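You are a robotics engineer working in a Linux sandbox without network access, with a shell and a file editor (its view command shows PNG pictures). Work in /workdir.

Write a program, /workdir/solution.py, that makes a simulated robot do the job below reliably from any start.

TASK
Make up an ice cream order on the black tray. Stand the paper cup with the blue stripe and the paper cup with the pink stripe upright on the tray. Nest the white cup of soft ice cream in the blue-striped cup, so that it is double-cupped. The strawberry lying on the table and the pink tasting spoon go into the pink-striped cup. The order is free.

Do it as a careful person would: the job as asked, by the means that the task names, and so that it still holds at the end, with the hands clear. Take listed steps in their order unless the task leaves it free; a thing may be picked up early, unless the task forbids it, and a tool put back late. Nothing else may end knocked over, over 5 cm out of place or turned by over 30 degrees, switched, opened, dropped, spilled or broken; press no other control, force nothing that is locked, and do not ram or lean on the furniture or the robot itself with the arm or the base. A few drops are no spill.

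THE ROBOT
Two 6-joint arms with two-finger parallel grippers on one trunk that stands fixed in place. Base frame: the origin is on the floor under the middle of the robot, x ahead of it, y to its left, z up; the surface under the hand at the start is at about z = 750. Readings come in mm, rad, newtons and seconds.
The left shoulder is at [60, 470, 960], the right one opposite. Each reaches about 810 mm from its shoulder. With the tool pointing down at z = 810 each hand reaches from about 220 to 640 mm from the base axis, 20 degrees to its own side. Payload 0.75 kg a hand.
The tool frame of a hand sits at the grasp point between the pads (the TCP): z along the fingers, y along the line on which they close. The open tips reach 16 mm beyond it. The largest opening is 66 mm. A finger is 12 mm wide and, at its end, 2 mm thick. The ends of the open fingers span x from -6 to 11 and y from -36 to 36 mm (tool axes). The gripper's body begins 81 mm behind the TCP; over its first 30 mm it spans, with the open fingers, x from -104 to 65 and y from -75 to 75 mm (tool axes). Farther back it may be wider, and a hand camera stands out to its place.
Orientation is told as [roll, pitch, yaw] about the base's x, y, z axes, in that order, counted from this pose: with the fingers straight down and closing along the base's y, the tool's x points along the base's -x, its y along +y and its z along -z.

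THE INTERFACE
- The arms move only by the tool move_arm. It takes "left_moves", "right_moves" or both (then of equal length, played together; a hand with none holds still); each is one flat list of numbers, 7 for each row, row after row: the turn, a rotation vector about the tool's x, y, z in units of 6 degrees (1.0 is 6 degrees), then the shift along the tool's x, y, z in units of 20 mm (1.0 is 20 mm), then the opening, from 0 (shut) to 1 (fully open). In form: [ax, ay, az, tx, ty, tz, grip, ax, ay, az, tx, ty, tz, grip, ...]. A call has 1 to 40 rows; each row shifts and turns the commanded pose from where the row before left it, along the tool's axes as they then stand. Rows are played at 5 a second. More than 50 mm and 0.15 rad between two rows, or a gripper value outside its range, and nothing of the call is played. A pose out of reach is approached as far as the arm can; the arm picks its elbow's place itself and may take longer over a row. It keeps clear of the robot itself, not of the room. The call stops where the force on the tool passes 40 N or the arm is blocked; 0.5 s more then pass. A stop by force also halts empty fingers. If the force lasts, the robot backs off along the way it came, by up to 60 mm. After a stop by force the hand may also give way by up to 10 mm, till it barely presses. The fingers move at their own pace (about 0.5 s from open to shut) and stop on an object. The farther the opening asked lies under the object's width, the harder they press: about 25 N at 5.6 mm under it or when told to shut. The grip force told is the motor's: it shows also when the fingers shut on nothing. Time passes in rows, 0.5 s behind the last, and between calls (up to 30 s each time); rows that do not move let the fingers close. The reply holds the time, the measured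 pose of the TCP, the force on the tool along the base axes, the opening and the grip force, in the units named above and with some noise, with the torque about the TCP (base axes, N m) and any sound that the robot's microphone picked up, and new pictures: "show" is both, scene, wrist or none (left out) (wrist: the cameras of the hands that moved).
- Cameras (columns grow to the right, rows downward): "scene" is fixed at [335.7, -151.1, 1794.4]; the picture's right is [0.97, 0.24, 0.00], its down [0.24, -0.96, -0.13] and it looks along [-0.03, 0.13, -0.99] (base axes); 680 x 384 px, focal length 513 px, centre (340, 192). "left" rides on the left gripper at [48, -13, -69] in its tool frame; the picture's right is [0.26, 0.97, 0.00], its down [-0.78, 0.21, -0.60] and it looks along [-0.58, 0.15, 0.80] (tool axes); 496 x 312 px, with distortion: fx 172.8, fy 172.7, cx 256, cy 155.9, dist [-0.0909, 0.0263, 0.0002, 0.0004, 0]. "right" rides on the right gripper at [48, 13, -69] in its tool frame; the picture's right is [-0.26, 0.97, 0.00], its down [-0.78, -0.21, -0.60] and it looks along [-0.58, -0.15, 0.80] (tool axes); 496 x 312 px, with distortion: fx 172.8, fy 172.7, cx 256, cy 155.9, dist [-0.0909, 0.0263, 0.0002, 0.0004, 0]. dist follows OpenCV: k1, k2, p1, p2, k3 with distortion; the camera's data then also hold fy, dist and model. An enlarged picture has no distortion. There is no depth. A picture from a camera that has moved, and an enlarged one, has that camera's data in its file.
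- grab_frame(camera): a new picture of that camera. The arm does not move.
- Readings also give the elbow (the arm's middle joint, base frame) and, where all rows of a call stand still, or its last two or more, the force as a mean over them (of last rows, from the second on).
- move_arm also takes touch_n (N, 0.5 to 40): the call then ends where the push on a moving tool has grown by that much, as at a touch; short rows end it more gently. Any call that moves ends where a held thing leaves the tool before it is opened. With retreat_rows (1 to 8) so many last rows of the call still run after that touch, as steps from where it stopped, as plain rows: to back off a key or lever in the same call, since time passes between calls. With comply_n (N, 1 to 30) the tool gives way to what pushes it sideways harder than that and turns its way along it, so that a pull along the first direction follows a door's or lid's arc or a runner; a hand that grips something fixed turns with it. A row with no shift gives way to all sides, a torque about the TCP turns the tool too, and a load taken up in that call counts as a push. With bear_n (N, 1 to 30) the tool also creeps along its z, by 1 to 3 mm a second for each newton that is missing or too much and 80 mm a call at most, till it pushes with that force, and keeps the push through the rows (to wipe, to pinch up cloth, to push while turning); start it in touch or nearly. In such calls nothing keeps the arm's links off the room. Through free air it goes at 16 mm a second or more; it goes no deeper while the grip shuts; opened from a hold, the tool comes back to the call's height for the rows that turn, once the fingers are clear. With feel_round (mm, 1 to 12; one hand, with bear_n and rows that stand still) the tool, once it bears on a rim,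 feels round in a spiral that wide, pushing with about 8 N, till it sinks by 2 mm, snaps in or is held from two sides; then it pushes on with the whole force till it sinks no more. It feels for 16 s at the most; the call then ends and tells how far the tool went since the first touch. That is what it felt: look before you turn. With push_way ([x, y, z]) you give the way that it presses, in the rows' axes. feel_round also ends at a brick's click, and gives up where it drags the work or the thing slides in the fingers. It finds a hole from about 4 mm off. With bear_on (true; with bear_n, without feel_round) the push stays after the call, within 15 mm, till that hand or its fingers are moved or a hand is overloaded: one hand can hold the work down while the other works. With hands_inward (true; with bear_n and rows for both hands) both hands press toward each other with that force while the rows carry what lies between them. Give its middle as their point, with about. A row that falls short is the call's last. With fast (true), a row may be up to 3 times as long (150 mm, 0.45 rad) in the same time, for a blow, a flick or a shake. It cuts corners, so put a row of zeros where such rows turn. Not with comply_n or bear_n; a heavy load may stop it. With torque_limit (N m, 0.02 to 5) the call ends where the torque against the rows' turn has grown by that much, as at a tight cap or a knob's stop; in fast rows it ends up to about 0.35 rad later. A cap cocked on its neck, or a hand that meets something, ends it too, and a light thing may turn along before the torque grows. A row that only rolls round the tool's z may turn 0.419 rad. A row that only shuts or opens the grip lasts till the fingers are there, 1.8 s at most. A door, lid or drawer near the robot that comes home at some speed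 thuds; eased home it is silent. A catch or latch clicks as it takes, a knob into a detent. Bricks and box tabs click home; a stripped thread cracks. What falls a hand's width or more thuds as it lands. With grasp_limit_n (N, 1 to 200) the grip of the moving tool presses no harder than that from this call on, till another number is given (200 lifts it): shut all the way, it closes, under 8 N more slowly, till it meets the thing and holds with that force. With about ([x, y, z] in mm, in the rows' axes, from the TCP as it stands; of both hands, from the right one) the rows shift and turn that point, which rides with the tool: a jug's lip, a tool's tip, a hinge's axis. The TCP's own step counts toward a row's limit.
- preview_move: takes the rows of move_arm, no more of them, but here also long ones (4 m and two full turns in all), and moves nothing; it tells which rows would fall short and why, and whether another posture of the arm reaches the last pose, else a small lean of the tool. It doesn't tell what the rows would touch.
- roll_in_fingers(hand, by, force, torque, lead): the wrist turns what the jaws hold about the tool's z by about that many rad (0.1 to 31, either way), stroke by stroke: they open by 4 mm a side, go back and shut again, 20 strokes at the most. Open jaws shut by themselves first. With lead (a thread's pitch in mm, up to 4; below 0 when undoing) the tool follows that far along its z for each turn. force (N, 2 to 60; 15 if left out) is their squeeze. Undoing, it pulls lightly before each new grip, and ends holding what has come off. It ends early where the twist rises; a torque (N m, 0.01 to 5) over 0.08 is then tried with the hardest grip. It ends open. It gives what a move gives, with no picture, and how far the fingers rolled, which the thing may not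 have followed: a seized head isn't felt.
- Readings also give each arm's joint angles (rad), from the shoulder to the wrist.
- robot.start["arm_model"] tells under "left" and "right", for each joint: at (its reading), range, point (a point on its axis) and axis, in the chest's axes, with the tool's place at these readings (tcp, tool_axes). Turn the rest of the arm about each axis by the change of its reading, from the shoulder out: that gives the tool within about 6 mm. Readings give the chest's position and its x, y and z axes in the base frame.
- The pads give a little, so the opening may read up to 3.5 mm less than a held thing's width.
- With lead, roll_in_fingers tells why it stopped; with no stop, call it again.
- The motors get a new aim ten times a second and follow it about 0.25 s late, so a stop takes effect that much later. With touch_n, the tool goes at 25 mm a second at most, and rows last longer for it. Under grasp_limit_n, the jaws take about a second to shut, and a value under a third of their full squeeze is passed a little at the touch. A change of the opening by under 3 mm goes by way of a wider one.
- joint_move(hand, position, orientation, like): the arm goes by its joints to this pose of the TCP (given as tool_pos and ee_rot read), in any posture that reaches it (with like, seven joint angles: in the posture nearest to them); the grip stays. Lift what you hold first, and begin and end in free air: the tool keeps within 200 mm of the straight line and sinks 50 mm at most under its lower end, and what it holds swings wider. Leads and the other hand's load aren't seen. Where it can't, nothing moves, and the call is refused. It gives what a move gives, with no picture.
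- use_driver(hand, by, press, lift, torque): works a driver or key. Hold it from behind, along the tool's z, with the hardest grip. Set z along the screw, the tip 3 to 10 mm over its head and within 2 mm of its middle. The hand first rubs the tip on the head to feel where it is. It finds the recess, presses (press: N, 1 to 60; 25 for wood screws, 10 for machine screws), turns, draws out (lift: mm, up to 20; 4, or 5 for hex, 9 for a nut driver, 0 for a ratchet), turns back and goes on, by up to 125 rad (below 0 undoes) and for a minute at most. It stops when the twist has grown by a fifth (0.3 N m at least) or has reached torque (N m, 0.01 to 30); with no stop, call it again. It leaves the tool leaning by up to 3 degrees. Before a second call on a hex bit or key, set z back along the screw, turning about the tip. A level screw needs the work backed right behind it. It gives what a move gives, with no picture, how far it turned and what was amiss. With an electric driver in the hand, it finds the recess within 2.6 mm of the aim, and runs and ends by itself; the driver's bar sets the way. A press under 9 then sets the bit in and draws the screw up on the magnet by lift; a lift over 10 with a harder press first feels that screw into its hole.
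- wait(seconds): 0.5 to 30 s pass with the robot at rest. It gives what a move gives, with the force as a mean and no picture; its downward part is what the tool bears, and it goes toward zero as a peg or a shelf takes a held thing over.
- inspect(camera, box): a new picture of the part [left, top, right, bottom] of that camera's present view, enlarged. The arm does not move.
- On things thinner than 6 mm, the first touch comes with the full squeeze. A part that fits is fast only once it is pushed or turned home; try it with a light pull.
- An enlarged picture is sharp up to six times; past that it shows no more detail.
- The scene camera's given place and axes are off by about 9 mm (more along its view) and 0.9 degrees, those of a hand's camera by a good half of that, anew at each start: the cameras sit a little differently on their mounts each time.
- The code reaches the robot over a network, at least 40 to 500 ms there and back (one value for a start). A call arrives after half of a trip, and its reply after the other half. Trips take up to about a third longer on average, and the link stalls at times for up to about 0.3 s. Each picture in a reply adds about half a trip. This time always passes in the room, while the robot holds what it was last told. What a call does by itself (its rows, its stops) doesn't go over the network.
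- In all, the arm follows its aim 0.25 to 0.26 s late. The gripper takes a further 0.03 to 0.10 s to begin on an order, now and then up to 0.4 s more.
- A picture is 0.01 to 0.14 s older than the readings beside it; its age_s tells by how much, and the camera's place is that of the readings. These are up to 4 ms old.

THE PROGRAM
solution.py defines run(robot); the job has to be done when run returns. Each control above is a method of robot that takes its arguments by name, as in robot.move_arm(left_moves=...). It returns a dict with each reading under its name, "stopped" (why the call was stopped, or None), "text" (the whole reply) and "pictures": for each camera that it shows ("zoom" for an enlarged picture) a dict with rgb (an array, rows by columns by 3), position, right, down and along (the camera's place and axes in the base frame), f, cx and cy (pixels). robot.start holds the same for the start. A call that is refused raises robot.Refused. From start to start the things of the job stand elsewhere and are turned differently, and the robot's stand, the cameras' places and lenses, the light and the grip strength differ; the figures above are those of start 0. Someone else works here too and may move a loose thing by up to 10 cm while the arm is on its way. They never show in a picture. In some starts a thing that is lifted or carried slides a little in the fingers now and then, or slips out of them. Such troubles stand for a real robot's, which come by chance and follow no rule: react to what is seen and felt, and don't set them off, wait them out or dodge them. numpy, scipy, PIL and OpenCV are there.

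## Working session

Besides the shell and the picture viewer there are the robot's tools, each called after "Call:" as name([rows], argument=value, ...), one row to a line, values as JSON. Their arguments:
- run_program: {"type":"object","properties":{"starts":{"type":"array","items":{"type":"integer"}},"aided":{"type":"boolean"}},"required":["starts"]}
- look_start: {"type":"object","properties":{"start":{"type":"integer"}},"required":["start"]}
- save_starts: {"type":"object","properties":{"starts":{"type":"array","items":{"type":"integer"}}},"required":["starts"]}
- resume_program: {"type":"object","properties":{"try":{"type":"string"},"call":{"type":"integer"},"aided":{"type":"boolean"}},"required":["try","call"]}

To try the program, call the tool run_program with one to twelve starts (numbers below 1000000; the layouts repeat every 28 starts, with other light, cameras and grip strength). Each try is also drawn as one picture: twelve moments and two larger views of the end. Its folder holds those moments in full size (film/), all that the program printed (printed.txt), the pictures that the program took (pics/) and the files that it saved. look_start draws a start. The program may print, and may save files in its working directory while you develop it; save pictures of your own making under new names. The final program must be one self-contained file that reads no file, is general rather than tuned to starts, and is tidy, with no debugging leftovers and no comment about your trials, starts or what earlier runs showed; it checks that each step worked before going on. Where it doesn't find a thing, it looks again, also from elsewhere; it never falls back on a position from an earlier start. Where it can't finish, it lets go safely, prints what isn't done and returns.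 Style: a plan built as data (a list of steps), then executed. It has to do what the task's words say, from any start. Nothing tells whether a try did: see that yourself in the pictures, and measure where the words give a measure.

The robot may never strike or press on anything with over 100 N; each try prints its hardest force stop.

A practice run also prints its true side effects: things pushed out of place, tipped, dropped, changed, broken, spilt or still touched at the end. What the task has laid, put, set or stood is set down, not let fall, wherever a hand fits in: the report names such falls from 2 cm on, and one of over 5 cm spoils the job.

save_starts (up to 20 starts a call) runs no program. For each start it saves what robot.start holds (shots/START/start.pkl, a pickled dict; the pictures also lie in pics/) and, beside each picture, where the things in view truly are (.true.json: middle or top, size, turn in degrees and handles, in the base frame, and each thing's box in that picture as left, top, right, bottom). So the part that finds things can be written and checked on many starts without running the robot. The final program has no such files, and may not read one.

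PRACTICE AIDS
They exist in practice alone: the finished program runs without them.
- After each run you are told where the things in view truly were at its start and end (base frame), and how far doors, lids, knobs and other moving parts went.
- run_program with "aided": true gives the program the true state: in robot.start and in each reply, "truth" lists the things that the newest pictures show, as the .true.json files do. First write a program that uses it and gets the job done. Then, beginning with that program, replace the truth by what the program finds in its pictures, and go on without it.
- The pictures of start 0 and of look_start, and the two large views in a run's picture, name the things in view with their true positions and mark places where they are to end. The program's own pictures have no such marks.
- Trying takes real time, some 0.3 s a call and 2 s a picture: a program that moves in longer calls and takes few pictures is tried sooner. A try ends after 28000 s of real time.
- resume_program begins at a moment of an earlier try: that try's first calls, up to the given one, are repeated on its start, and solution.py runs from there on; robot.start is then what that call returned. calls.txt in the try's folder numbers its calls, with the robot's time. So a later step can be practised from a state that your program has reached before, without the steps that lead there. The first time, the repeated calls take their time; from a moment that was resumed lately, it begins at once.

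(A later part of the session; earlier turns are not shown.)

```bash
cd /workdir; cat src/d_kin.py src/e_arm.py
```

```text
SIGN = {"left": -1.0, "right": 1.0}
SHOULDER = {"left": np.array([60.0, 470, 960]), "right": np.array([60.0, -470, 960])}
UPPER_ARM, UPPER_ARM_BEND, FOREARM, HAND = 305.9, 0.1974, 300.0, 200.0
TIP = 16.4
TIPS = np.array([2.6, 0, TIP])
UP = np.array([0, 0, 1.0])
POINTING_DOWN = np.diag([-1.0, 1, -1])


def about_z(angle):
    return turn(np.multiply.outer(angle, [0, 0, 1.0]))


def about_y(angle):
    return turn(np.multiply.outer(angle, [0, 1.0, 0]))


def tool_axes(heading, tilt, spin=0.0):
    """Tool axes with the fingers leaning `tilt` from straight down toward `heading`, spun about themselves."""
    return about_z(heading) @ about_y(-np.asarray(tilt)) @ about_z(spin) @ POINTING_DOWN


def forward(side, q, lean=np.eye(3)):
    """TCP and tool axes for joint angles (..., 6) of an arm whose foot is tilted by `lean`."""
    q, s = np.asarray(q, float), SIGN[side]
    base = lean @ about_z(s * q[..., 0])
    forearm = base @ about_y(q[..., 1] + q[..., 2])
    axes = forearm @ about_z(s * q[..., 3]) @ about_y(q[..., 4]) @ about_z(s * q[..., 5])
    upper = base @ about_y(q[..., 1] + UPPER_ARM_BEND)
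    return SHOULDER[side] + UPPER_ARM * upper[..., 2] + FOREARM * forearm[..., 2] + HAND * axes[..., 2], axes


def inverse(side, tcp, axes, lean=np.eye(3)):
    """Joint angles for tool poses (elbow up, wrist bent forward); NaN where out of reach."""
    s = SIGN[side]
    wrist = (tcp - HAND * axes[..., 2] - SHOULDER[side]) @ lean
    span = np.linalg.norm(wrist, axis=-1)
    near = np.clip(span, 20, UPPER_ARM + FOREARM - 0.01)
    heading = np.arctan2(wrist[..., 1], wrist[..., 0])
    line = np.arccos(wrist[..., 2] / span)
    upper = line - np.arccos((UPPER_ARM ** 2 + near ** 2 - FOREARM ** 2) / (2 * UPPER_ARM * near))
    fore = line + np.arccos((FOREARM ** 2 + near ** 2 - UPPER_ARM ** 2) / (2 * FOREARM * near))
    m = np.swapaxes(lean @ about_z(heading) @ about_y(fore), -1, -2) @ axes
    q = np.stack([s * heading, upper - UPPER_ARM_BEND, fore - upper + UPPER_ARM_BEND,
                  s * np.arctan2(m[..., 1, 2], m[..., 0, 2]), np.arccos(np.clip(m[..., 2, 2], -1, 1)),
                  s * np.arctan2(m[..., 2, 1], -m[..., 2, 0])], -1)
    return np.where((span == near)[..., None], q, np.nan)


def stretch(q):
    """The distance from shoulder to wrist."""
    return np.sqrt(UPPER_ARM ** 2 + FOREARM ** 2 + 2 * UPPER_ARM * FOREARM * np.cos(q[..., 2] - UPPER_ARM_BEND))


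def angle_between(a, b):
    return np.arccos(np.clip(((a * b).sum((-1, -2)) - 1) / 2, -1, 1))


def turning_onto(a, b):
    """The rotation vector that takes direction a to direction b."""
    axis = np.cross(a, b)
    sine = np.maximum(np.linalg.norm(axis, axis=-1, keepdims=True), 1e-9)
    return axis / sine * np.arctan2(sine, (a * b).sum(-1, keepdims=True))


def carried(points, tcp, axes):
    """Points of the tool frame at each of the poses."""
    return tcp[..., None, :] + points @ np.swapaxes(axes, -1, -2)


def finger_points(opening, backs=np.arange(0, 80, 11)):
    """Points round both fingers' cross-sections at these distances behind the tips, in the tool frame."""
    return np.array([[TIPS + [edge * min(4.8 + 0.385 * back, 30), sign * (opening / 2 + face), -back]
                      for back in backs for edge in (-1, 0, 1) for face in (0.085 * back, min(2 + 0.39 * back, 24))]
                     for sign in (-1, 1)])


def box_points(low, high):
    sides = [np.linspace(a, b, int((b - a) / 30) + 2) for a, b in zip(low, high)]
    points = np.stack(np.meshgrid(*sides), -1).reshape(-1, 3)
    return points[((points == low) | (points == high)).any(1)]


# The gripper's rail, camera, motor housing and wrist, in the tool frame.
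HAND_PARTS = [box_points((-30, -76, -108), (42, 76, -78)), box_points((42, -25, -95), (70, 25, -70)),
              box_points((-110, -35, -150), (-60, 35, -100)), box_points((-42, -36, -240), (42, 36, -105))]
HAND_BODY = np.vstack(HAND_PARTS)
FULLY_OPEN, LEAST_CHANGE = 66.0, 3.0


class Trouble(Exception):
    """A step did not go as planned."""


class ForceStop(Trouble):
    """The robot ended a move for the force that it read."""


class Arm:
    """One arm. Poses given to it and told by it are true ones: the joints' hidden offsets and the shift
    and lean of its foot are learnt from the hand camera, and the friction from how far each joint trails its
    command. `width` is the opening that the jaws are told, and `free_width` the one that lets go of what they are at."""

    def __init__(self, robot, side):
        self.robot, self.side = robot, side
        self.read(robot.start)
        self.command, self.width, self.free_width = None, FULLY_OPEN, FULLY_OPEN
        self.offsets, self.shift, self.lean, self.sightings = np.zeros(6), np.zeros(3), np.eye(3), []
        self.extra_lead, self.push = np.zeros((2, 6)), np.zeros(6)
        self.held = self.grip = None
        self.camera = View(robot.start["pictures"][side])
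        tcp, axes = self.read_pose
        self.nominal_mount = self.mount = (self.camera.place - tcp) @ axes, axes.T @ self.camera.axes
        self.open_fingers = self.camera.rgb.mean(2)

    def read(self, reply):
        axes = Rotation.from_euler("xyz", reply[self.side + "_ee_rot"]).as_matrix() @ POINTING_DOWN
        self.read_pose = np.array(reply[self.side + "_tool_pos"], float), axes
        self.read_q = inverse(self.side, *self.read_pose)
        self.opening, self.squeeze = float(reply[self.side + "_opening"]), float(reply[self.side + "_gripper_force"])
        self.reply = reply

    @property
    def q(self):
        return self.read_q + self.offsets

    @property
    def pose(self):
        tcp, axes = forward(self.side, self.q, self.lean)
        return tcp + self.shift, axes

    def joints(self, tcp, axes):
        return inverse(self.side, tcp - self.shift, axes, self.lean)

    def load(self):
        """The points of what the hand holds, in the tool frame."""
        return (self.held.body - self.grip.tcp) @ self.grip.axes if self.held else np.zeros((0, 3))

    def hand(self):
        """The points of the hand and what it holds, in the tool frame."""
        return np.vstack([HAND_BODY, *finger_points(self.opening), self.load()])

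    def bodies(self):
        """Convex bodies that enclose the hand, what it holds and the arm's links."""
        tcp, axes = self.pose
        joints = [tcp - HAND * axes[:, 2], self.reply[self.side + "_elbow"], SHOULDER[self.side]]
        ball = box_points((-42, -42, -42), (42, 42, 42))
        hand = [*HAND_PARTS, np.vstack([*finger_points(self.opening), self.load()])]
        return [tcp + part @ axes.T for part in hand] + [np.vstack([a + ball, b + ball]) for a, b in zip(joints, joints[1:])]

    def lead(self, q):
        """How far each joint's command has to lead it, to lower (first row) or raise (second row) its angle."""
        forearm = np.sin(q[1] + q[2])
        weight = 25 * np.sin(q[1] + UPPER_ARM_BEND) + 20 * forearm
        return self.extra_lead + np.array([[-2.5, -12 - weight, -8 - 12 * forearm, -3, -5, -3],
                                           [2.5, 4 - 0.2 * weight, 12 - 9 * forearm, 3, 5, 3]]) / 1000

    def jump(self, tcp, axes):
        """Goes to a pose by the joints, which also makes the commanded pose known."""
        q = self.joints(tcp, axes)
        push = self.lead(q).mean(0)
        command = forward(self.side, q - self.offsets + push)
        angles = Rotation.from_matrix(command[1] @ POINTING_DOWN).as_euler("xyz")
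        for _ in range(3):
            try:
                self.read(self.robot.joint_move(hand=self.side, position=command[0].tolist(), orientation=angles.tolist(),
                                                like=np.insert(q, 2, 0).tolist()))
            except self.robot.Refused as refusal:
                raise Trouble(f"the {self.side} arm refused a move: {refusal}")
            self.command, self.push = self.read_pose if self.reply["stopped"] else command, push
            if "left the tool" not in (self.reply["stopped"] or ""):
                break

    def play(self, commands, resumes=5, **options):
        """Sends the arm through commanded poses, in as many rows and calls as that takes. Where a thing is
        reported as lost but has only slid in the fingers, the move goes on."""
        rows, ends, (start, start_axes) = [], [], self.command
        for tcp, axes in commands:
            spin = Rotation.from_matrix(start_axes.T @ axes).as_rotvec()
            count = int(max(np.linalg.norm(tcp - start) / 48, np.linalg.norm(spin) / 0.145)) + 1
            for k in range(count):
                shift = (tcp - start) @ start_axes @ turn(spin * k / count) / count
                rows.append([*np.degrees(spin / count) / 6, *shift / 20, self.width / FULLY_OPEN])
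            start, start_axes, ends = tcp, axes, ends + [len(rows)]
        self.command = start, start_axes
        for k in range(0, len(rows), 40):
            self.read(self.robot.move_arm(**{self.side + "_moves": np.ravel(rows[k:k + 40]).round(6).tolist()}, **options))
            why = self.reply["stopped"] or ("out of reach" in self.reply["text"] and "a pose was out of reach")
            if not why:
                continue
            reply = self.reply
            self.jump(*self.pose)
            if "left the tool" not in why:
                raise (ForceStop if "force" in why else Trouble)(f"the {self.side} arm stopped short: {why}")
            if self.held:
                if not (resumes and self.holds()):
                    raise Trouble(f"the {self.held.name} slipped from the {self.side} hand")
                row = k + int(re.search(r"\d+|$", why).group() or 1)
                return self.play(commands[np.searchsorted(ends, row):], resumes - 1, **options)
            return reply
        return self.reply

    def holds(self):
        """Whether the thing is still in the fingers; it also notes how it sits there now."""
        grip = self.held.grip_now(self)
        self.grip = grip or self.grip
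        return grip is not None

    def at_rest(self):
        """The command under which no joint creeps."""
        self.push = self.lead(self.q).mean(0)
        return forward(self.side, self.read_q + self.push)

    def follow(self, path, learn=True):
        """Plays a path of true joint angles, one row each, leading every joint by its friction."""
        commands, before, travel = [], self.q, np.zeros(6)
        for q in path:
            step, before, lead = q - before, q, self.lead(q)
            travel = np.where(step * travel < 0, step, travel + step)
            share = np.clip((np.abs(travel) - 0.001) / 0.004, 0, 1)
            self.push += share * (np.where(travel > 0, lead[1], lead[0]) - self.push)
            commands.append(forward(self.side, q - self.offsets + self.push))
        start = self.read_q
        self.play(commands)
        if learn and stretch(self.q) < 560 and self.q[4] > 0.4:
            for j in np.nonzero((np.abs(travel) > 0.015) & (np.abs(self.read_q - start) > 0.008))[0]:
                self.extra_lead[int(travel[j] > 0), j] += 0.3 * np.clip(path[-1, j] - self.q[j], -0.008, 0.008)

    def line(self, tcp, axes, step, learn=True):
        """Moves straight, by `step` mm a row. Near full stretch the joints' friction alone may read as a
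        force that stops the arm; there it goes on after a stop."""
        for tries_left in (2, 1, 0):
            start, start_axes = self.pose
            spin = Rotation.from_matrix(axes @ start_axes.T).as_rotvec()
            count = int(max(np.linalg.norm(tcp - start) / step, np.linalg.norm(spin) / 0.1)) + 1
            share = np.arange(1, count + 1)[:, None] / count
            path = self.joints(start + share * (tcp - start), turn(share * spin) @ start_axes)
            if np.isnan(path).any():
                raise Trouble(f"the {self.side} arm can't reach {np.round(tcp)}")
            try:
                return self.follow(path, learn)
            except ForceStop:
                if not (tries_left and stretch(self.q) > 520):
                    raise

    def settle(self, tcp, axes, tolerance, tries):
        """Nudges the joints until the TCP is on the spot."""
        goal = self.joints(tcp, axes)
        for _ in range(tries):
            if np.isnan(goal).any() or np.linalg.norm(tcp - self.pose[0]) < tolerance:
                break
            miss, lead = goal - self.q, 0.8 * self.lead(goal) + 0.2 * self.lead(goal).mean(0)
            held = inverse(self.side, *self.command) - self.read_q
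            needed = np.where(miss > 0, np.maximum(held, lead[1]), np.minimum(held, lead[0]))
            self.push = np.clip(np.where(np.abs(miss) > 0.0015, needed, held), lead[0] - 0.02, lead[1] + 0.02)
            if np.isnan(self.push).any():
                self.push = lead.mean(0)
            self.play([forward(self.side, goal - self.offsets + self.push)])

    def fingers(self, width, rows, **options):
        """Sets the jaws while the arm stands still."""
        self.play([self.at_rest()])
        self.width = width
        self.play([self.command] * rows, **options)

    def open_to(self, width):
        """The jaws ignore an order too near their present opening, so they may have to shut a little first.
        Where they are wedged inside a cup, they ease off again."""
        for _ in range(4):
            if abs(self.opening - width) < 1 and abs(self.width - width) < 1 and self.squeeze < 1.5:
                return
            if width + LEAST_CHANGE > FULLY_OPEN and abs(self.opening - width) < LEAST_CHANGE + 0.6:
                self.fingers(self.opening - 4, 3, grasp_limit_n=200)
            self.fingers(width, 5)
        if self.opening < width - 1:
            self.fingers(max(self.opening - LEAST_CHANGE - 0.5, 0), 3)
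        if self.squeeze > 1.5:
            raise Trouble(f"the {self.side} hand doesn't open")

    def pinch_up(self, widths, force, least_width):
        """Shuts the fingers by stages while their tips bear lightly on the table, and lifts them off it.
        A thing that they catch thinner than it should be has rolled over, and they leave it there."""
        rest = self.at_rest()
        for self.width in widths:
            self.play([rest] * 5, bear_n=3, grasp_limit_n=force)
        if self.opening < least_width:
            self.width = widths[0]
            self.play([rest] * 3)
        self.play([(rest[0] + rise * UP, rest[1]) for rise in (10, 20, 30, 40)])
        self.jump(*self.pose)

    def open_view(self, with_load=False):
        """The pixels of the hand camera that show the room, and with it what the fingers hold if so asked."""
        hidden = np.zeros_like(self.camera.usable)
        for body in [*finger_points(self.opening), *[self.load()] * (not with_load)]:
            hidden |= self.camera.silhouette((body - self.mount[0]) @ self.mount[1])
        return 1 - cv2.dilate(hidden, np.ones((7, 7), np.uint8))

    def view_of(self, picture, with_load=False):
        view, (tcp, axes) = View(picture), self.pose
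        view.usable, view.place, view.axes = self.open_view(with_load), tcp + axes @ self.mount[0], axes @ self.mount[1]
        return view

    def snapshot(self):
        """A picture of what the hand holds."""
        return self.view_of(self.robot.grab_frame(camera=self.side)["pictures"][self.side], with_load=True)

    def look(self, stripe_offset):
        """A picture from the hand camera with its true pose; it also improves the joints' offsets."""
        picture = self.play([self.at_rest()], show="wrist")["pictures"][self.side]
        if self.opening > FULLY_OPEN - 1 and len(self.sightings) < 2:
            self.open_fingers = np.maximum(self.open_fingers, picture["rgb"].mean(2))
            self.mount = fit_mount(View(picture), self.open_fingers, *self.nominal_mount, FULLY_OPEN)
        view = self.view_of(picture)
        doubt = (0.02, 3) if len(self.sightings) > 1 else (0.05, 7)
        seen = level_by_stripes(view, view.place[:2], 400, *doubt)
        if seen is not None and stripe_offset is not None:
            self.sightings.append((self.read_q, view.place + [stripe_slip(stripe_offset - seen), 0, 0], view.axes))
            self.calibrate()
        return self.view_of(picture)

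    def calibrate(self):
        """Fits offsets, shift and lean to the hand camera's poses; the stripes tell all of a pose but its y."""
        q, places, cameras = (np.array(column) for column in zip(*self.sightings))
        axes = cameras @ self.mount[1].T
        tcps = places - axes @ self.mount[0]

        def misfit(x):
            tcp, model = forward(self.side, q + x[:6], turn([*x[8:], 0]))
            off = np.column_stack([(tcp - tcps)[:, ::2] + x[6:8], Rotation.from_matrix(
                model @ np.swapaxes(axes, 1, 2)).as_rotvec() / 0.004])
            return np.concatenate([1.5 * off.ravel(), x / [0.008, 0.008, 0.008, 0.05, 0.05, 0.05, 5, 2, 0.007, 0.007]])

        start = np.concatenate([self.offsets, self.shift[::2], Rotation.from_matrix(self.lean).as_rotvec()[:2]])
        x = least_squares(misfit, start, loss="soft_l1", f_scale=1.5, x_scale="jac").x
        self.offsets, self.shift[::2], self.lean = x[:6], x[6:8], turn([*x[8:], 0])
```

```bash
cd /workdir; cat src/f_see.py
```

```text
CUP_HEIGHT, FOOT_RADIUS, WALL_SLOPE, RIM_RADIUS, BEAD = 72.2, 24.2, 0.15, 35.2, 1.2
NESTING, STRIPE_HEIGHT = 26.0, 48.0
WORKSPACE = np.array([[170.0, -650], [850, 650]])
AROUND = np.linspace(0, 2 * np.pi, 24, endpoint=False)


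def circle(radius, z, angles):
    return np.stack(np.broadcast_arrays(radius * np.cos(angles), radius * np.sin(angles), z), -1)


class Edges:
    """A view's edges at one blur, for matching outlines against them. An outline scores less where less
    than the share `enough` of it is in sight."""

    def __init__(self, view, blur, enough=0.75):
        self.view, self.blur, self.enough = view, blur, enough
        image = cv2.GaussianBlur(brightness(view), (0, 0), blur)
        slope = np.dstack([cv2.Sobel(image, -1, 1, 0), cv2.Sobel(image, -1, 0, 1)]) * blur / 8
        self.field = slope / np.sqrt((slope ** 2).sum(2, keepdims=True) + 0.02 ** 2)
        red, blue = np.moveaxis(tints(view), -1, 0)
        self.glare = np.float32(view.rgb[..., 1] >= 248)
        self.cream = np.float32(np.clip((-blue - 0.06) / 0.06, 0, 1) * (red < 0.19) * (view.rgb.max(2) > 80) * (1 - self.glare))

    def match(self, lines):
        """How well the edges follow each of N outlines. Each line is (corners of shape (N, M, 3), kind): an
        "edge" of either sense, a bright "ridge", the border of something "dark" on its left, or "plain" paper."""
        total = length_in_all = length_seen = 0
        for corners, kind in lines:
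            uv = self.view.pixels(corners).astype(np.float32)
            way, middle = np.diff(uv, axis=1), (uv[:, 1:] + uv[:, :-1]) / 2
            length = np.linalg.norm(way, axis=-1) + 1e-6
            left = way[..., ::-1] * np.float32([1, -1]) / length[..., None]
            if kind == "ridge":
                distance = np.linalg.norm(corners[:, :1] - self.view.place, axis=-1, keepdims=True)
                half = np.hypot(BEAD * self.view.matrix[0, 0] / distance, self.blur + 0.3).astype(np.float32)
                right_side, left_side = ((self.at(middle + s * half * left) * left).sum(-1) for s in (-1, 1))
                agreement = 0.7 * right_side * np.abs(right_side) - 0.3 * left_side * np.abs(left_side)
            else:
                edge = self.at(middle)
                across = (edge * left).sum(-1)
                agreement = -across * np.abs(across) if kind == "dark" else 2 * (kind == "edge") * across ** 2 - (edge ** 2).sum(-1)
            seen = length * cv2.remap(self.view.usable, middle, None, cv2.INTER_NEAREST)
            total = total + (agreement * seen).sum(1)
            length_in_all, length_seen = length_in_all + length.sum(1), length_seen + seen.sum(1)
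        return total / np.maximum(length_seen, self.enough * length_in_all)

    def at(self, pixels):
        return cv2.remap(self.field, pixels, None, cv2.INTER_LINEAR)


def cup_outline(view, feet, count, kind, attitudes=np.eye(3)):
    """The lines that cups with their feet at `feet` (N, 3) show to a view. Their kind is "empty", "full" of
    ice cream, or "double": with a full cup nested in them."""
    feet, top = feet[:, None], CUP_HEIGHT + NESTING * (kind == "double")
    offset = (view.place - feet) @ attitudes
    facing, away = np.arctan2(offset[..., 1], offset[..., 0]), np.linalg.norm(offset[..., :2], axis=-1)
    side = np.arccos(np.clip((FOOT_RADIUS + WALL_SLOPE * offset[..., 2]) / away, -1, 1))
    arc = np.clip(np.pi / 2 + (8 if kind == "empty" else 0.8) * (offset[..., 2] - top) / away, np.pi / 2, np.pi)
    heights = np.linspace(0, 0.85 * CUP_HEIGHT, count // 4 + 1) * np.minimum(side, 1)
    lines = [(circle(RIM_RADIUS, top, facing + arc * np.linspace(-1, 1, count + 1)), "ridge"),
             (circle(FOOT_RADIUS, 0.0, facing + side * np.linspace(-1, 1, count // 4 + 1)), "edge"),
             *((circle(FOOT_RADIUS + WALL_SLOPE * heights, heights, facing + s * side), "edge") for s in (-1, 1))]
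    if kind == "double":
        lines.append((circle(RIM_RADIUS, CUP_HEIGHT, facing + side * np.linspace(-1, 1, count // 2 + 1)), "ridge"))
    return [(feet + corners @ np.swapaxes(attitudes, -1, -2), sort) for corners, sort in lines]


def climb(score, start, steps, rounds=3):
    """The best parameters near `start` on ever finer grids, and their score."""
    grid = np.stack(np.meshgrid(*[np.arange(-3, 4) * step if step else [0] for step in steps]), -1).reshape(-1, len(steps))
    for k in range(rounds):
        scores = score(start + grid / 2.5 ** k)
        start = start + grid[scores.argmax()] / 2.5 ** k
    return start, scores.max()


def tints(view):
    """Per pixel, how much redder than green and how much bluer than green it is than the grey cloth."""
    if view.tints is None:
        image = np.log(cv2.GaussianBlur(view.rgb.astype(np.float32), (0, 0), 0.6) + 12)
        tint = image[..., ::2] - image[..., 1:2]
        light = cv2.GaussianBlur(view.rgb.max(2), (0, 0), 1.5)
        cloth = level_grid((200, -650), (850, 650), TABLE, 6.0)
        values, seen = view.sample(np.dstack([tint, light.astype(np.float32)]), cloth)
        seen &= (values[..., 2] > 70) & (values[..., 2] < 245)
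        weights = view.grain(cloth)[seen] ** -2.0
        chosen = np.searchsorted(np.cumsum(weights), np.linspace(0, 0.999, 1000) * weights.sum())
        view.tints = tint - (np.median(values[seen][chosen, :2], axis=0) if seen.any() else 0)
    return view.tints


def colour_mask(view, colour):
    red, blue = np.moveaxis(tints(view), -1, 0)
    light = view.rgb.max(2)
    return (view.usable > 0) & {
        "red": (red > 0.6) & (blue < 0.25 * red) & (blue > -0.3 * red),
        "pink": (red > 0.17) & (blue > 0.2 * red) & (blue < 0.9 * red) & (light > 60),
        "blue": (red < -0.15) & (blue > 0.1),
        "green": (red < -0.05) & (blue < -0.25)}[colour]


def share_of(view, image, points):
    """For each row of points (N, M, 3), the image's mean over those that the view shows."""
    values, seen = view.sample(image, points)
    return (values * seen).sum(1) / np.maximum(seen.sum(1), 0.6 * points.shape[1])


def cup_score(edges, feet, kind, count):
    """How well cups of a kind at these feet agree with a picture, in outline and filling."""
    lines = cup_outline(edges.view, feet, count, kind)
    rim = lines[0][0][:, ::count // 10] - feet[:, None]
    swirl = feet[:, None] + np.concatenate([rim * [0.72, 0.72, 1] + 6 * UP, rim[:, ::2] * [0.3, 0.3, 1] + 15 * UP], 1)
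    outline = edges.match(lines)
    creamy = share_of(edges.view, edges.cream, swirl) / np.maximum(1 - share_of(edges.view, edges.glare, swirl), 0.3)
    return outline - np.maximum(creamy - 0.25, 0) if kind == "empty" else (outline + 0.25) * np.minimum(creamy / 0.8, 1)


def fit_cup(edges, foot, kind, step):
    """The foot near a guess at which a cup scores best, and the score."""
    near = np.linalg.norm(foot - edges.view.place) < 1.8 * edges.view.matrix[0, 0]
    return climb(lambda feet: cup_score(edges, feet, kind, 60) - 0.002 * (feet[:, 2] - foot[2]) ** 2, foot, [step, step, 0.8 * near])


def fit_held_cup(view, foot, attitude, pivot, kind):
    """Foot, attitude and score of a cup that may have slid and swung in the fingers, whose tips are at `pivot`
    in its own frame and close along its y. An empty one is seen from above, which doesn't show a swing."""
    full = kind == "full"

    def posed(x):
        attitudes = attitude @ turn(np.insert(x[:, 3:], 2, 0, 1))
        return foot + (pivot + x[:, :3]) @ attitude.T - attitudes @ pivot, attitudes

    def improve(edges, start, steps):
        def score(x):
            feet, attitudes = posed(x)
            lines, middles = cup_outline(view, feet, 40, kind, attitudes), (feet + 40 * attitudes[..., 2])[:, None]
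            inside = [(middles + (1 - 0.05 * edges.blur) * (corners - middles), "plain") for corners, _ in lines[1:]]
            return edges.match(lines) + 0.6 * full * edges.match(inside) - ((x / [50, 12, 50, 0.5, 1.2]) ** 2).sum(1)
        return climb(score, start, np.multiply(steps, [1, 1, 1, full, full]), 2)

    coarse, fine = Edges(view, 2.5, 0.5), Edges(view, 1.2, 0.5)
    starts = [np.zeros(5), *(improve(coarse, np.zeros(5), [3, 0, 3, *swing])[0] for swing in ((0, 0), (0.04, 0.1)))]
    x, _ = max((improve(fine, start, [0.8, 0, 0.8, 0, 0.02]) for start in starts), key=lambda fit: fit[1])
    for steps in ([0.6, 0.6, 0, 0.015, 0], [0, 0.4, 0.5, 0.01, 0], [0.5, 0, 0.5, 0, 0.012]):
        x, score = improve(fine, x, steps)
    feet, attitudes = posed(x[None])
    return feet[0], attitudes[0], score


def find_cups(view, middle, reach, z, kind):
    """Upright cups of a kind that stand at height z within `reach` of `middle`: (foot, score) pairs, the
    best first."""
    grain = np.linalg.norm(np.append(middle, z + CUP_HEIGHT) - view.place) / view.matrix[0, 0]
    step = max(3.0, 1.5 * grain)
    grid = level_grid(np.maximum(middle - reach, WORKSPACE[0]), np.minimum(middle + reach, WORKSPACE[1]), z, step)
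    coarse, fine = Edges(view, np.clip(0.55 * step / grain, 0.8, 2.5)), Edges(view, 0.9)
    scores = np.array([cup_score(coarse, row, kind, 20) for row in grid])
    peaks = np.argwhere((scores == ndimage.maximum_filter(scores, 5)) & (scores > 0.15))
    found = [fit_cup(fine, grid[peak], kind, step / 2) for peak in sorted(map(tuple, peaks), key=lambda peak: -scores[peak])[:16]]
    found.sort(key=lambda cup: -cup[1])
    return [cup for k, cup in enumerate(found) if all(np.linalg.norm(cup[0] - other[0]) > 60 for other in found[:k])]


def is_stripe(tint, colour):
    red, blue = tint[..., 0], tint[..., 1]
    return (red > 0.2) & (blue > 0.15 * red) if colour == "pink" else (red < -0.17) & (blue > 0.1)


def stripe_colour(view, foot):
    """The colour of the stripe on a cup, "pink" or "blue"; None if it is neither or out of sight."""
    offset = view.place - foot
    if np.linalg.norm(offset[:2]) < 0.55 * (offset[2] - STRIPE_HEIGHT):
        return None
    facing = np.arctan2(offset[1], offset[0]) + np.linspace(-0.6, 0.6, 13)
    tint, seen = view.sample(tints(view), foot + circle(31.5, STRIPE_HEIGHT + np.array([[-3], [0], [3]]), facing))
    return next((colour for colour in ("pink", "blue") if (is_stripe(tint, colour) & seen).mean() > 0.4), None)


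def area_in_cup(view, foot, colour):
    """Square millimetres of a colour that show in a cup's mouth."""
    mouth = foot + circle(29.0, CUP_HEIGHT, AROUND)
    count = (colour_mask(view, colour) & view.covered_by(mouth)).sum()
    return count * (np.linalg.norm(mouth.mean(0) - view.place) / view.matrix[0, 0]) ** 2


SPOON_LENGTHS = np.linspace(0, 108, 19)
SPOON_HALF_WIDTHS = np.interp(SPOON_LENGTHS, [0, 16, 36, 108], [5, 12, 3.5, 5]).astype(np.float32)


def fit_handle(view, foot):
    """Points along the upper half of the pink spoon that leans in a cup, counted from the cup's foot. None
    if the view doesn't show the spoon."""
    def rings(*sizes):
        return view.covered_by(foot + np.vstack([circle(radius, z, AROUND) for radius, z in sizes]))

    mouth = RIM_RADIUS, CUP_HEIGHT
    shown = (view.usable > 0) & (rings(mouth) | ~rings((FOOT_RADIUS, 0.0), (RIM_RADIUS, CUP_HEIGHT - 12)))
    pink = colour_mask(view, "pink") & shown & rings(mouth, (58, 100.0), (45, 115.0))
    if pink.sum() * (np.linalg.norm(foot + CUP_HEIGHT * UP - view.place) / view.matrix[0, 0]) ** 2 < 40:
        return None
    bowls = np.vstack([circle(radius, 6.0, AROUND[::skip]) for radius, skip in ((7, 4), (15, 2), (23, 1))])
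    ways = np.vstack([circle(radius, CUP_HEIGHT, np.radians(np.arange(0, 360, 8))) for radius in (32, 26)]) - bowls[:, None]
    ways /= np.linalg.norm(ways, axis=-1, keepdims=True)
    spoons = (bowls[:, None, None] + SPOON_LENGTHS[:, None] * ways[:, :, None]).reshape(-1, len(SPOON_LENGTHS), 3)
    uv = view.pixels(foot + spoons).astype(np.float32)
    grain = np.float32(np.abs((foot + spoons - view.place) @ view.axes[:, 2]) / view.matrix[0, 0])
    to_pink = cv2.remap(np.float32(ndimage.distance_transform_edt(~pink)), uv, None, cv2.INTER_LINEAR, borderValue=99) * grain
    to_pink = np.minimum(to_pink, np.where(cv2.remap(np.uint8(shown), uv, None, cv2.INTER_NEAREST), 8, 2))
    pixels = np.float32(np.argwhere(pink)[::pink.sum() // 80 + 1, ::-1])
    to_spoon = np.linalg.norm(uv[:, :, None] - pixels, axis=-1) * grain[..., None] - SPOON_HALF_WIDTHS[:, None]
    costs = to_pink[:, 8:].mean(1) + np.clip(to_spoon.min(1), 0, 10).mean(1) - 0.03 * np.hypot(*spoons[:, -1, :2].T)
    return spoons[costs.argmin(), 9:]


def patches(mask):
    """The pixels of each patch of a mask, and of each group of patches that only narrow gaps part."""
    found = {}
    for gap in (2, 7):
        labels = ndimage.label(cv2.dilate(mask.astype(np.uint8), np.ones((gap, gap), np.uint8)), np.ones((3, 3)))[0] * mask
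        for rows, cols in ndimage.value_indices(labels, ignore_value=0).values():
            found[rows[0], cols[0], len(rows)] = np.column_stack([cols, rows])
    return found.values()


def find_shapes(view, mask, model, height, floor_at, tolerance, stalk=None):
    """Fits the outline of a model that lies on the floor to each patch of the mask: (middle, yaw, misfit)
    triples, the best first. A misfit under 1 is a whole, clear sighting. `stalk` are green points of the model."""
    green = cv2.dilate(colour_mask(view, "green").astype(np.float32), np.ones((3, 3), np.uint8))
    found = []
    for patch in patches(mask):
        pixels = cv2.convexHull(patch.astype(np.int32))[:, 0]
        middle = view.on_plane(pixels.mean(0), TABLE + height)[0]
        middle = view.on_plane(pixels.mean(0), floor_at(middle) + height)[0]
        distance = np.linalg.norm(middle - view.place)
        grain = distance / view.matrix[0, 0]
        inside = (WORKSPACE[0] < middle[:2]).all() and (middle[:2] < WORKSPACE[1]).all()
        if not (inside and 170 < len(patch) * grain ** 2 < 6000 and view.grain(middle) < 4.5):
            continue
        sight = (middle - view.place) / distance
        ways = circle(1, 0, AROUND)[:, :2] @ np.linalg.svd(sight[None])[2][1:]

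        def extent(rays):
            return (distance * (rays @ ways.T) / (rays @ sight)[:, None]).max(0)

        def placed(points, x):
            return points @ about_z(x[2]).T + [x[0], x[1], middle[2]]

        def misfit(x):
            return np.append(extent(placed(model, x) - view.place) + x[3] * grain - seen, x[3])

        def doubt(fit):
            return fit.fun.std() - (0 if stalk is None else share_of(view, green, placed(stalk, fit.x)[None])[0])

        seen = extent(view.local_rays(pixels) @ view.axes.T)
        fit = min((least_squares(misfit, [*middle[:2], yaw, 0], max_nfev=20) for yaw in AROUND[::4]), key=doubt)
        found.append((np.append(fit.x[:2], middle[2]), fit.x[2], fit.fun.std() / np.hypot(tolerance, 0.4 * grain)))
    return sorted(found, key=lambda shape: shape[2])


TRAY_SIZE, TRAY_RIM, TRAY_FLOOR = np.array([125.0, 80.0]), TABLE + 15, TABLE + 4
TRAY_ANGLES = np.linspace(0, 2 * np.pi, 65)
TRAY_OUTLINE = circle(1 / np.linalg.norm([np.cos(TRAY_ANGLES), np.sin(TRAY_ANGLES)], 14, axis=0), 0, TRAY_ANGLES) * [*TRAY_SIZE, 0]


def guess_tray(view):
    """Where the picture best shows a dark patch of the tray's size: x, y and the yaw of its long side."""
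    grid = level_grid((200, -450), (950, 450), TRAY_RIM, 5.0)
    image, seen = view.sample(cv2.GaussianBlur(brightness(view), (0, 0), 0.8), grid)
    unstriped = cv2.morphologyEx(image, cv2.MORPH_CLOSE, np.ones((1, 5), np.uint8))
    dark = np.clip((np.percentile(image[seen] if seen.any() else image, 65) - unstriped - 0.3) / 0.2, -1, 1) * seen
    around = level_grid((-175, -175), (176, 176), 0, 5.0)
    yaws, responses = np.radians(np.arange(0, 180, 6)), []
    for yaw in yaws:
        beyond = (np.abs(around @ about_z(yaw))[..., :2] - TRAY_SIZE).max(-1)
        inner, outer = (beyond < 0) & (beyond > -25), (beyond > 0) & (beyond < 25)
        responses.append(cv2.filter2D(dark, -1, (inner / inner.sum() - outer / outer.sum()).astype(np.float32)))
    k, *peak = np.unravel_index(np.argmax(responses), np.shape(responses))
    return np.append(grid[tuple(peak)][:2], yaws[k])


def fit_tray(view, pose):
    """The tray's x, y and yaw near a guess, and how well its rim matches there. A stripe of the cloth looks
    much like a rim, so the fit begins at several places."""
    def rim_match(blur):
        edges = Edges(view, blur, 0.5)
        return lambda x: edges.match([(TRAY_OUTLINE @ np.swapaxes(about_z(x[:, 2]), 1, 2)
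                                       + np.insert(x[:, None, :2], 2, TRAY_RIM, -1), "dark")])

    coarse, fine = rim_match(2.0), rim_match(1.0)
    starts = [climb(coarse, pose + [x, y, 0], [3, 3, 0.025], 2)[0] for x in (0, -20, 20) for y in (0, -20, 20)]
    return max((climb(fine, start, [1, 1, 0.008], 2) for start in starts), key=lambda fit: fit[1])
```

```bash
cd /workdir; cat src/g_things.py
```

```text
# A way to hold a thing, in the thing's own frame: the tool's axes, its TCP, and the way back out of the grip.
Grip = namedtuple("Grip", "axes tcp back cost")
# A tool pose, with the offsets from it at which the straight ways in and out begin and end.
Pose = namedtuple("Pose", "tcp axes way_in way_out cost")
# An obstacle: a rounded box that stands on the table.
Block = namedtuple("Block", "x y yaw half_x half_y radius top")

HEADINGS = np.radians(np.arange(0, 360, 10))
CLUTTER = TABLE + 12
LIFT, SIDE_GRIP_HEIGHT = 35.0, 49.0


def stacked(items):
    """One tuple of arrays from a list of like tuples."""
    return type(items[0])(*(np.array(column, float) for column in zip(*items)))


def chosen(batch, index):
    return type(batch)(*(column[index] for column in batch))


def grip_at(tips, axes, back, cost):
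    return Grip(axes, tips - axes @ TIPS, np.array(back, float), cost)


def tips_of(grip):
    return grip.tcp + grip.axes @ TIPS


def poses_for(grip, places, attitudes, way_in=None, way_out=None, cost=0.0):
    """The tool's poses where a gripped thing has these places and attitudes. A way that isn't given is the
    grip's own."""
    def turned(vector):
        return (attitudes @ vector[..., None])[..., 0]

    tcp = places + turned(grip.tcp)
    ways = (np.broadcast_to(turned(grip.back) if way is None else way, tcp.shape) for way in (way_in, way_out))
    return Pose(tcp, attitudes @ grip.axes, *ways, np.broadcast_to(cost, len(tcp)))


class Thing:
    """Something on the table. `place` is None while it isn't found; `holder` is the thing that it stands
    in or on; `leeway` is how far it may have been moved since it was seen. `slant` is the range of angles
    from the vertical, in degrees, from which it is seen well."""
    height, slant = 0.0, (0, 55)

    def __init__(self, name, place=None):
        self.name, self.place, self.yaw, self.holder, self.leeway = name, place, 0.0, None, 0.0

    def blocks(self):
        return []

    def marks(self):
        """Points that have to be in a picture for the thing to be seen well."""
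        return self.place + self.body @ about_z(self.yaw).T

    def picks(self):
        """Every way to pick the thing up: the number of the grip, and the pose, of each."""
        return np.arange(len(self.grips.cost)), poses_for(self.grips, self.place, about_z(self.yaw), None, LIFT * UP, self.grips.cost)

    def grasp(self, arm, grip):
        arm.fingers(self.shut_width, 6, grasp_limit_n=self.force)

    def grip_now(self, arm):
        """How the hand holds the thing now; None if it doesn't."""
        return arm.grip if self.held_width[0] < arm.opening < self.held_width[1] and arm.squeeze > 1.5 else None

    def placings(self, grip, target, spot):
        """Every way to set the thing down as it was picked up, at a spot in the target's frame."""
        place = target.place + about_z(target.yaw) @ spot + (self.height + 1.5) * UP
        attitudes = about_z(HEADINGS)
        above = CUP_HEIGHT - NESTING + 12 if isinstance(target, Cup) else LIFT - 4
        return poses_for(grip, place, attitudes, above * UP, attitudes @ grip.back + 6 * UP)

    def width_to_let_go(self, opening, target):
        return self.open_width

    def release(self, arm, target):
        arm.open_to(arm.free_width)


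class Tray(Thing):
    def blocks(self):
        return [Block(*self.place[:2], self.yaw, *TRAY_SIZE, 0, CLUTTER)]

    def carries(self, point):
        return self.place is not None and (np.abs((point - self.place) @ about_z(self.yaw))[:2] < TRAY_SIZE - 10).all()

    def sight(self, view, world, middle, reach):
        pose, score = fit_tray(view, guess_tray(view))
        if self.place is not None:
            nearby = fit_tray(view, np.append(self.place[:2], self.yaw))
            pose, score = nearby if nearby[1] > score - 0.08 else (pose, score)
        if score >= 0.58:
            self.place = np.append(pose[:2], TRAY_FLOOR)
            self.yaw += (pose[2] - self.yaw + np.pi / 2) % np.pi - np.pi / 2
        return score >= 0.58


def wall_grips():
    """Pinches of a cup's wall, with one finger inside and one outside, upright or leaning along the wall."""
    grips = []
    for degrees, depth, cost in ((0, 20, 0.0), (14, 19, 0.3), (27, 17, 1.2), (39, 14, 3.5)):
        for tilt in sorted({np.radians(degrees), -np.radians(degrees)}):
            height = CUP_HEIGHT - depth
            tips = np.array([0.65 * depth * np.tan(tilt), -FOOT_RADIUS - WALL_SLOPE * height, height])
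            grips += [grip_at(tips, turn([WALL_SLOPE, 0, 0]) @ tool_axes(0, tilt, spin), 42 * UP, cost) for spin in (0, np.pi)]
    return stacked(grips)


class Cup(Thing):
    """An empty paper cup; its place is the middle of its foot. `handle` are points, counted from there,
    along the handle of a spoon that leans in it."""
    kind, least_score, least_held_score = "empty", 0.48, 0.42
    open_width, shut_width, held_width, force = 24.0, 0.0, (1.0, 14), 12
    grips = wall_grips()
    body = np.vstack([circle(FOOT_RADIUS, 0.0, AROUND), circle(RIM_RADIUS, CUP_HEIGHT, AROUND)])

    def __init__(self, name, place=None, colour=None):
        super().__init__(name, place)
        self.colour, self.handle = colour, None

    @property
    def slant(self):
        return (0, 80) if self.handle is None else (0, 32)

    def blocks(self):
        x, y, z = self.place
        blocks = [Block(x, y, 0, 0, 0, RIM_RADIUS, z + CUP_HEIGHT)]
        if self.handle is not None:
            blocks.append(Block(*(self.place + self.handle[-3])[:2], 0, 0, 0, 13, z + self.handle[-1, 2] + 3))
        return blocks

    def picks(self):
        """The fingers keep away from a spoon's handle."""
        numbers, headings = (a.ravel() for a in np.meshgrid(np.arange(len(self.grips.cost)), HEADINGS))
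        grips = chosen(self.grips, numbers)
        poses = poses_for(grips, self.place, about_z(headings), None, LIFT * UP, grips.cost)
        if self.handle is not None:
            fingers = carried(finger_points(self.open_width).reshape(-1, 3), poses.tcp, poses.axes)
            apart = fingers[..., None, :] - self.place - self.handle
            room = np.linalg.norm(np.maximum(apart, [-np.inf, -np.inf, 0]), axis=-1).min((1, 2))
            poses = poses._replace(cost=poses.cost + np.where(room > 11, (np.maximum(24 - room, 0) / 5) ** 2, np.inf))
        return numbers, poses

    def seen_in(self, arm):
        """How the hand camera shows the cup to sit in the fingers; None if it doesn't show it there."""
        view, (tcp, axes), grip = arm.snapshot(), arm.pose, arm.grip
        attitude = axes @ grip.axes.T
        foot = tcp - attitude @ grip.tcp
        new_foot, new_attitude, score = fit_held_cup(view, foot, attitude, tips_of(grip), self.kind)
        if score < self.least_held_score:
            return None
        shift = (new_foot - foot) @ attitude
        if np.hypot(*shift[:2]) < 5 and abs(shift[2]) < 2.5 and angle_between(attitude, new_attitude) < 0.1:
            return grip
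        return grip._replace(axes=new_attitude.T @ axes, tcp=(tcp - new_foot) @ new_attitude)

    def grip_now(self, arm):
        """A cup may hang in fingers that don't squeeze it."""
        return (self.seen_in(arm) if arm.opening > self.held_width[0] else None) or super().grip_now(arm)

    def sightings(self, view, middle, reach, z, kind=None):
        return [cup for cup in find_cups(view, middle[:2], reach, z, kind or self.kind) if cup[1] > self.least_score]

    def shows_in_place(self, view):
        """A close view of a part of the cup is enough, and it refines the place."""
        foot, score = fit_cup(Edges(view, 0.9, 0.12), self.place, self.kind, 1.5)
        shown = score > 0.5 and np.linalg.norm(foot - self.place) < 7.5
        if shown:
            self.place = np.append(foot[:2], self.place[2])
        return shown

    def sight(self, view, world, middle, reach):
        if world["white cup"].holder is self:
            return world["white cup"].sight(view, world, middle, reach)
        others = [cup.place for cup in world.cups() if cup is not self]
        for within in sorted({min(reach, 20), reach}):
            for foot, _ in self.sightings(view, middle, within, world.floor_at(middle)):
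                colour = stripe_colour(view, foot) or self.colour
                if all(np.linalg.norm((foot - other)[:2]) > 55 for other in others) and self.colour in (None, colour):
                    self.stand_at(foot, world)
                    self.colour = colour
                    if world["spoon"].holder is self:
                        self.note_handle(view)
                    return True
        return False

    def note_handle(self, view):
        """The spoon may swing round whenever the cup is moved or something is put into it."""
        handle = fit_handle(view, self.place)
        self.handle = self.handle if handle is None else handle

    def stand_at(self, foot, world):
        self.place, self.holder = np.append(foot[:2], world.floor_at(foot)), world.base_at(foot)


class IceCream(Cup):
    """The white cup of soft ice cream. It is gripped from the side, just high enough for it to be nested,
    and with the tips short of its widest part, so that the open fingers come away freely."""
    slant, kind, least_score, least_held_score = (32, 80), "full", 0.42, 0.25
    open_width, shut_width, held_width = FULLY_OPEN, 57.0, (57, 67)
    grips = stacked([grip_at([-2.5, 0, SIDE_GRIP_HEIGHT], tool_axes(0, np.radians(tilt)), [-48, 0, 0], cost)
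                     for tilt, cost in ((35, 3.0), (45, 0.7), (55, 0.0), (63, 0.7))])

    def placings(self, grip, target, spot):
        """The fingers stop at the lower cup's rim, also where this one has slid up in them."""
        above = (0.5 + max(SIDE_GRIP_HEIGHT - tips_of(grip)[2], 0)) * isinstance(target, Cup)
        return super().placings(grip, target, spot + above * UP)

    def release(self, arm, target):
        """The open fingers have little room between this cup's cone and a lower cup's rim. They draw back a
        little way, rising off that rim; if the cup comes along, they sink and draw back more level."""
        super().release(arm, target)
        tcp, axes = arm.pose
        attitude, kind = axes @ arm.grip.axes.T, "double" if isinstance(target, Cup) else "full"
        foot = np.append((tcp - attitude @ arm.grip.tcp)[:2], target.place[2])
        slid_down = tips_of(arm.grip)[2] - SIDE_GRIP_HEIGHT
        for sink, rise in ((slid_down * (slid_down > 2), 7), (9, 3), (5, 3)):
            start = arm.pose[0] - sink * UP
            if sink:
                arm.line(start, axes, 5)
            arm.line(start + attitude @ [-14, 0, rise], axes, 5)
            edges = Edges(arm.snapshot(), 1.2, 0.3)
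            stayed, came_along = (climb(lambda feet: edges.match(cup_outline(edges.view, feet, 40, kind)), guess, [1.2] * 3, 2)
                                  for guess in (foot, foot + (arm.pose[0] - start) * [1, 1, 0]))
            if stayed[1] > came_along[1] - 0.05:
                return
            foot = came_along[0]
        raise Trouble(f"the {self.name} hangs in the open {arm.side} hand")

    def blocks(self):
        x, y, z = self.place
        return [Block(x, y, 0, 0, 0, RIM_RADIUS, z + 82), Block(x, y, 0, 0, 0, 22, z + 108)]

    def sight(self, view, world, middle, reach):
        floor = world.floor_at(middle)
        found = [(score, foot, False) for foot, score in self.sightings(view, middle, reach, floor)]
        found += [(score + 0.2, foot, True) for foot, score in self.sightings(view, middle, reach, floor, "double")
                  if stripe_colour(view, foot) == "blue"]
        if found:
            _, foot, nested = max(found, key=lambda cup: cup[0])
            self.stand_at(foot, world)
            if nested:
                world["blue cup"].stand_at(foot, world)
                self.place, self.holder = self.place + NESTING * UP, world["blue cup"]
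        return bool(found)


class Loose(Thing):
    """A thing that lies on the table and is to go into the pink cup."""
    stalk = None

    @property
    def slant(self):
        return (0, 25) if isinstance(self.holder, Cup) else (0, 50)

    def marks(self):
        return self.holder.marks() if isinstance(self.holder, Cup) else super().marks()

    def blocks(self):
        if isinstance(self.holder, Cup):
            return []
        half = np.abs(self.body).max(0)
        return [Block(*self.place[:2], self.yaw, half[0] - half[1], 0, half[1], self.place[2] + half[2])]

    def shapes_in(self, view, world):
        mask = colour_mask(view, self.colour)
        for cup in world.cups():
            mask &= ~view.covered_by(cup.place + cup.body * [1.08, 1.08, 1])
        return find_shapes(view, mask, self.body, self.height, world.floor_at, self.tolerance, self.stalk)

    def sight(self, view, world, middle, reach):
        for place, yaw, misfit in self.shapes_in(view, world):
            if misfit < 1 and (np.abs(place - middle)[:2] < reach).all():
                self.place, self.yaw, self.holder = place, yaw, world.base_at(place)
                return True
        cup = world["pink cup"]
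        if cup.place is not None and area_in_cup(view, cup.place, self.colour) > self.least_area:
            self.place, self.holder = cup.place, cup
            return True
        return False

    def shows_in_place(self, view):
        inner = self.place + 0.7 * (self.marks() - self.place)
        coloured, seen = view.sample(colour_mask(view, self.colour).astype(np.float32), inner[None])
        return seen.mean() > 0.15 and coloured[seen].mean() > 0.55

    def placings(self, grip, target, spot):
        return self.into(grip, target, spot) if isinstance(target, Cup) else super().placings(grip, target, spot)

    def width_to_let_go(self, opening, target):
        return opening + self.slack if isinstance(target, Cup) else self.open_width


class Spoon(Loose):
    """The pink tasting spoon; its x runs toward the bowl."""
    colour, height, tolerance, least_area = "pink", 3.0, 2.5, 70
    open_width, held_width, force, slack = 26.0, (3.5, 13), 15, 13
    body = np.vstack([circle(1, 0, AROUND) * [16.5, 12.5, 0] + [37.5, 0, 1], [[-54, -4.5, 0], [-54, 4.5, 0]],
                      [[x, 0, 0] for x in (-30, -10, 10)]])
    grips = stacked([grip_at([-31, 0, 4.8 * np.sin(lean) - 4.5], axes, -40 * axes[:, 2], cost + 0.1 * spin + 45 * roll ** 2)
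                     for lean, cost in zip(np.radians([0, 12, 25, 35]), (0.8, 0.2, 0.0, 0.6)) for spin in (0, np.pi)
                     for roll in np.radians([0, -10, 10, -18, 18]) for axes in [turn([roll, 0, 0]) @ tool_axes(0, lean, spin)]])

    def picks(self):
        """The fingers stop short of the table, and feel for it as they shut."""
        numbers, poses = super().picks()
        short = 4 + self.open_width / 2 * np.abs(poses.axes[:, 2, 1:2])
        return numbers, poses._replace(tcp=poses.tcp - short * poses.axes[..., 2])

    def grasp(self, arm, grip):
        arm.pinch_up([self.open_width, 14, 0], self.force, least_width=6)

    def sight(self, view, world, middle, reach):
        found = super().sight(view, world, middle, reach)
        if found and isinstance(self.holder, Cup):
            self.holder.note_handle(view)
        return found

    def into(self, grip, cup, spot):
        """Bowl down, just over the cup's floor, with the handle about to lean on the rim. The spot tells
        which way the bowl should point, if that matters."""
        headings, leans = (a.ravel() for a in np.meshgrid(HEADINGS, np.radians([23, 32])))
        attitudes = about_z(headings) @ about_y(np.pi / 2 - leans)
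        end = cup.place + circle(63 * np.tan(leans) - 27.5, 9.0, headings)
        cost = 3 * (leans - leans.min()) + 5 * (np.hypot(*spot[:2]) - circle(1, 0, headings) @ spot)
        return poses_for(grip, end - 54 * attitudes[..., 0], attitudes, 78 * UP, cost=cost)


def berry_grips():
    """Grips about the strawberry's widest part from all sides above it, as long as both tips clear the table."""
    grips = []
    for tilt in np.radians([0, 12, 20, 26, 31, 36, 45, 55]):
        for heading in AROUND if tilt else [0]:
            along = tool_axes(heading, tilt)[:, 2]
            across = np.cross(along, [1, 0, 0]) / np.linalg.norm(along[1:])
            for twist in np.radians([0, 20, -20, 40, -40, 180, 200, 160, 220, 140]):
                axes = np.column_stack([np.cross(across, along), across, along]) @ about_z(twist)
                if abs(axes[2, 1]) < 0.46:
                    cost = 1.2 * tilt ** 2 + 7 * axes[2, 1] ** 2 + 7 * axes[0, 1] ** 2
                    grips.append(grip_at([-1, 0, 0] + 4.5 * along, axes, -45 * along, cost))
    return stacked(grips)


class Strawberry(Loose):
    """Its x runs from its tip to its stalk, and its place is the middle of its widest part."""
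    colour, height, tolerance, least_area = "red", 15.0, 1.8, 35
    open_width, shut_width, held_width, force, slack = 46.0, 0.0, (22, 43), 6, 5
    body = np.vstack([circle(radius, along, AROUND)[:, [2, 0, 1]] * [1, 1, 0.9] for along, radius in (
        (11, 8), (9, 12.5), (5, 16), (0, 17), (-8, 14.5), (-16, 9.5), (-22, 5), (-25, 1))]) @ about_y(-0.3).T
    stalk = circle(4.0, 12.0, AROUND[::3])[:, [2, 0, 1]] @ about_y(-0.3).T
    grips = berry_grips()

    def into(self, grip, cup, spot):
        """As deep as the fingers fit into the cup, with a spoon's handle between them."""
        headings, tilts, spins = (a.ravel() for a in np.meshgrid(HEADINGS, np.radians([0, 12, 22]), [0, np.pi]))
        axes = tool_axes(headings, tilts, spins)
        outline = (self.body - grip.tcp) @ grip.axes - TIPS
        off_middle = np.clip((outline[:, 0].min() + outline[:, 0].max()) / 2, -4, 4)
        depth = 9.5 - 1.1 * max(np.ptp(outline[:, 1]) - 34, 0)
        tcp = cup.place + 71 * UP + axes @ ([-off_middle, 0, depth] - TIPS)
        cost = 8 * tilts ** 2 + (0 if cup.handle is None else 5 * np.sin(headings - np.arctan2(*cup.handle[5, 1::-1])) ** 4)
        return Pose(tcp, axes, -50 * axes[..., 2], -50 * axes[..., 2], cost)


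class World(dict):
    """What is known of the things of the job, by name, and of the other cups that stand about."""

    def __init__(self):
        things = [Thing("table", TABLE * UP), Tray("tray"), Cup("pink cup", colour="pink"), Cup("blue cup", colour="blue"),
                  IceCream("white cup"), Spoon("spoon"), Strawberry("strawberry")]
        super().__init__((thing.name, thing) for thing in things)
        self.other_cups = []

    def found(self):
        return [thing for thing in [*self.values(), *self.other_cups] if thing.place is not None]

    def missing(self, kind=Thing):
        return [thing for thing in self.values() if thing.place is None and isinstance(thing, kind)]

    def cups(self):
        return [thing for thing in self.found() if isinstance(thing, Cup)]

    def base_at(self, point):
        return self["tray"] if self["tray"].carries(np.append(point[:2], 0)) else self["table"]

    def floor_at(self, point):
        return self.base_at(point).place[2]

    def blocks(self, but=()):
        """The obstacles, without those things and what is in them."""
        cups = [thing for thing in but if isinstance(thing, Cup)]
        return [block._replace(radius=block.radius + thing.leeway) for thing in self.found()
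                if thing not in but and thing.holder not in cups for block in thing.blocks()]

    def note_move(self, thing, target, grip, pick, placing):
        """Notes where a thing and what is in it are after it was carried from one pose to another."""
        before, after = pick.axes @ grip.axes.T, placing.axes @ grip.axes.T
        place, yaw = placing.tcp - after @ grip.tcp, np.arctan2(after[1, 0], after[0, 0])
        for content in self.found():
            if content.holder is thing:
                content.place = content.place + place - thing.place
        if isinstance(thing, Cup) and thing.handle is not None:
            thing.handle = thing.handle @ before @ after.T
        if isinstance(thing, Spoon) and isinstance(target, Cup):
            target.handle = circle(np.linspace(-25, -49, 10), np.linspace(53, 100, 10), yaw)
        thing.place, thing.yaw, thing.holder = place, yaw, target

    def take_in(self, view):
        """Searches a whole picture for all that isn't found yet."""
        middle, reach = np.array([520.0, 0, TABLE]), 620
        if self["tray"].place is None:
            self["tray"].sight(view, self, middle, reach)
        if self["white cup"].place is None:
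            self["white cup"].sight(view, self, middle, reach)
        for foot, _ in Cup("cup").sightings(view, middle, reach, TABLE):
            if all(np.linalg.norm((foot - cup.place)[:2]) > 55 for cup in self.cups()):
                self.other_cups.append(Cup("cup", colour=stripe_colour(view, foot)))
                self.other_cups[-1].stand_at(foot, self)
        self.name_cups()
        for thing in self.missing(Loose):
            thing.sight(view, self, middle, reach)

    def name_cups(self):
        for cup in [cup for cup in self.other_cups if cup.colour]:
            named = self[cup.colour + " cup"]
            if named.place is None:
                named.stand_at(cup.place, self)
                self.other_cups.remove(cup)
```

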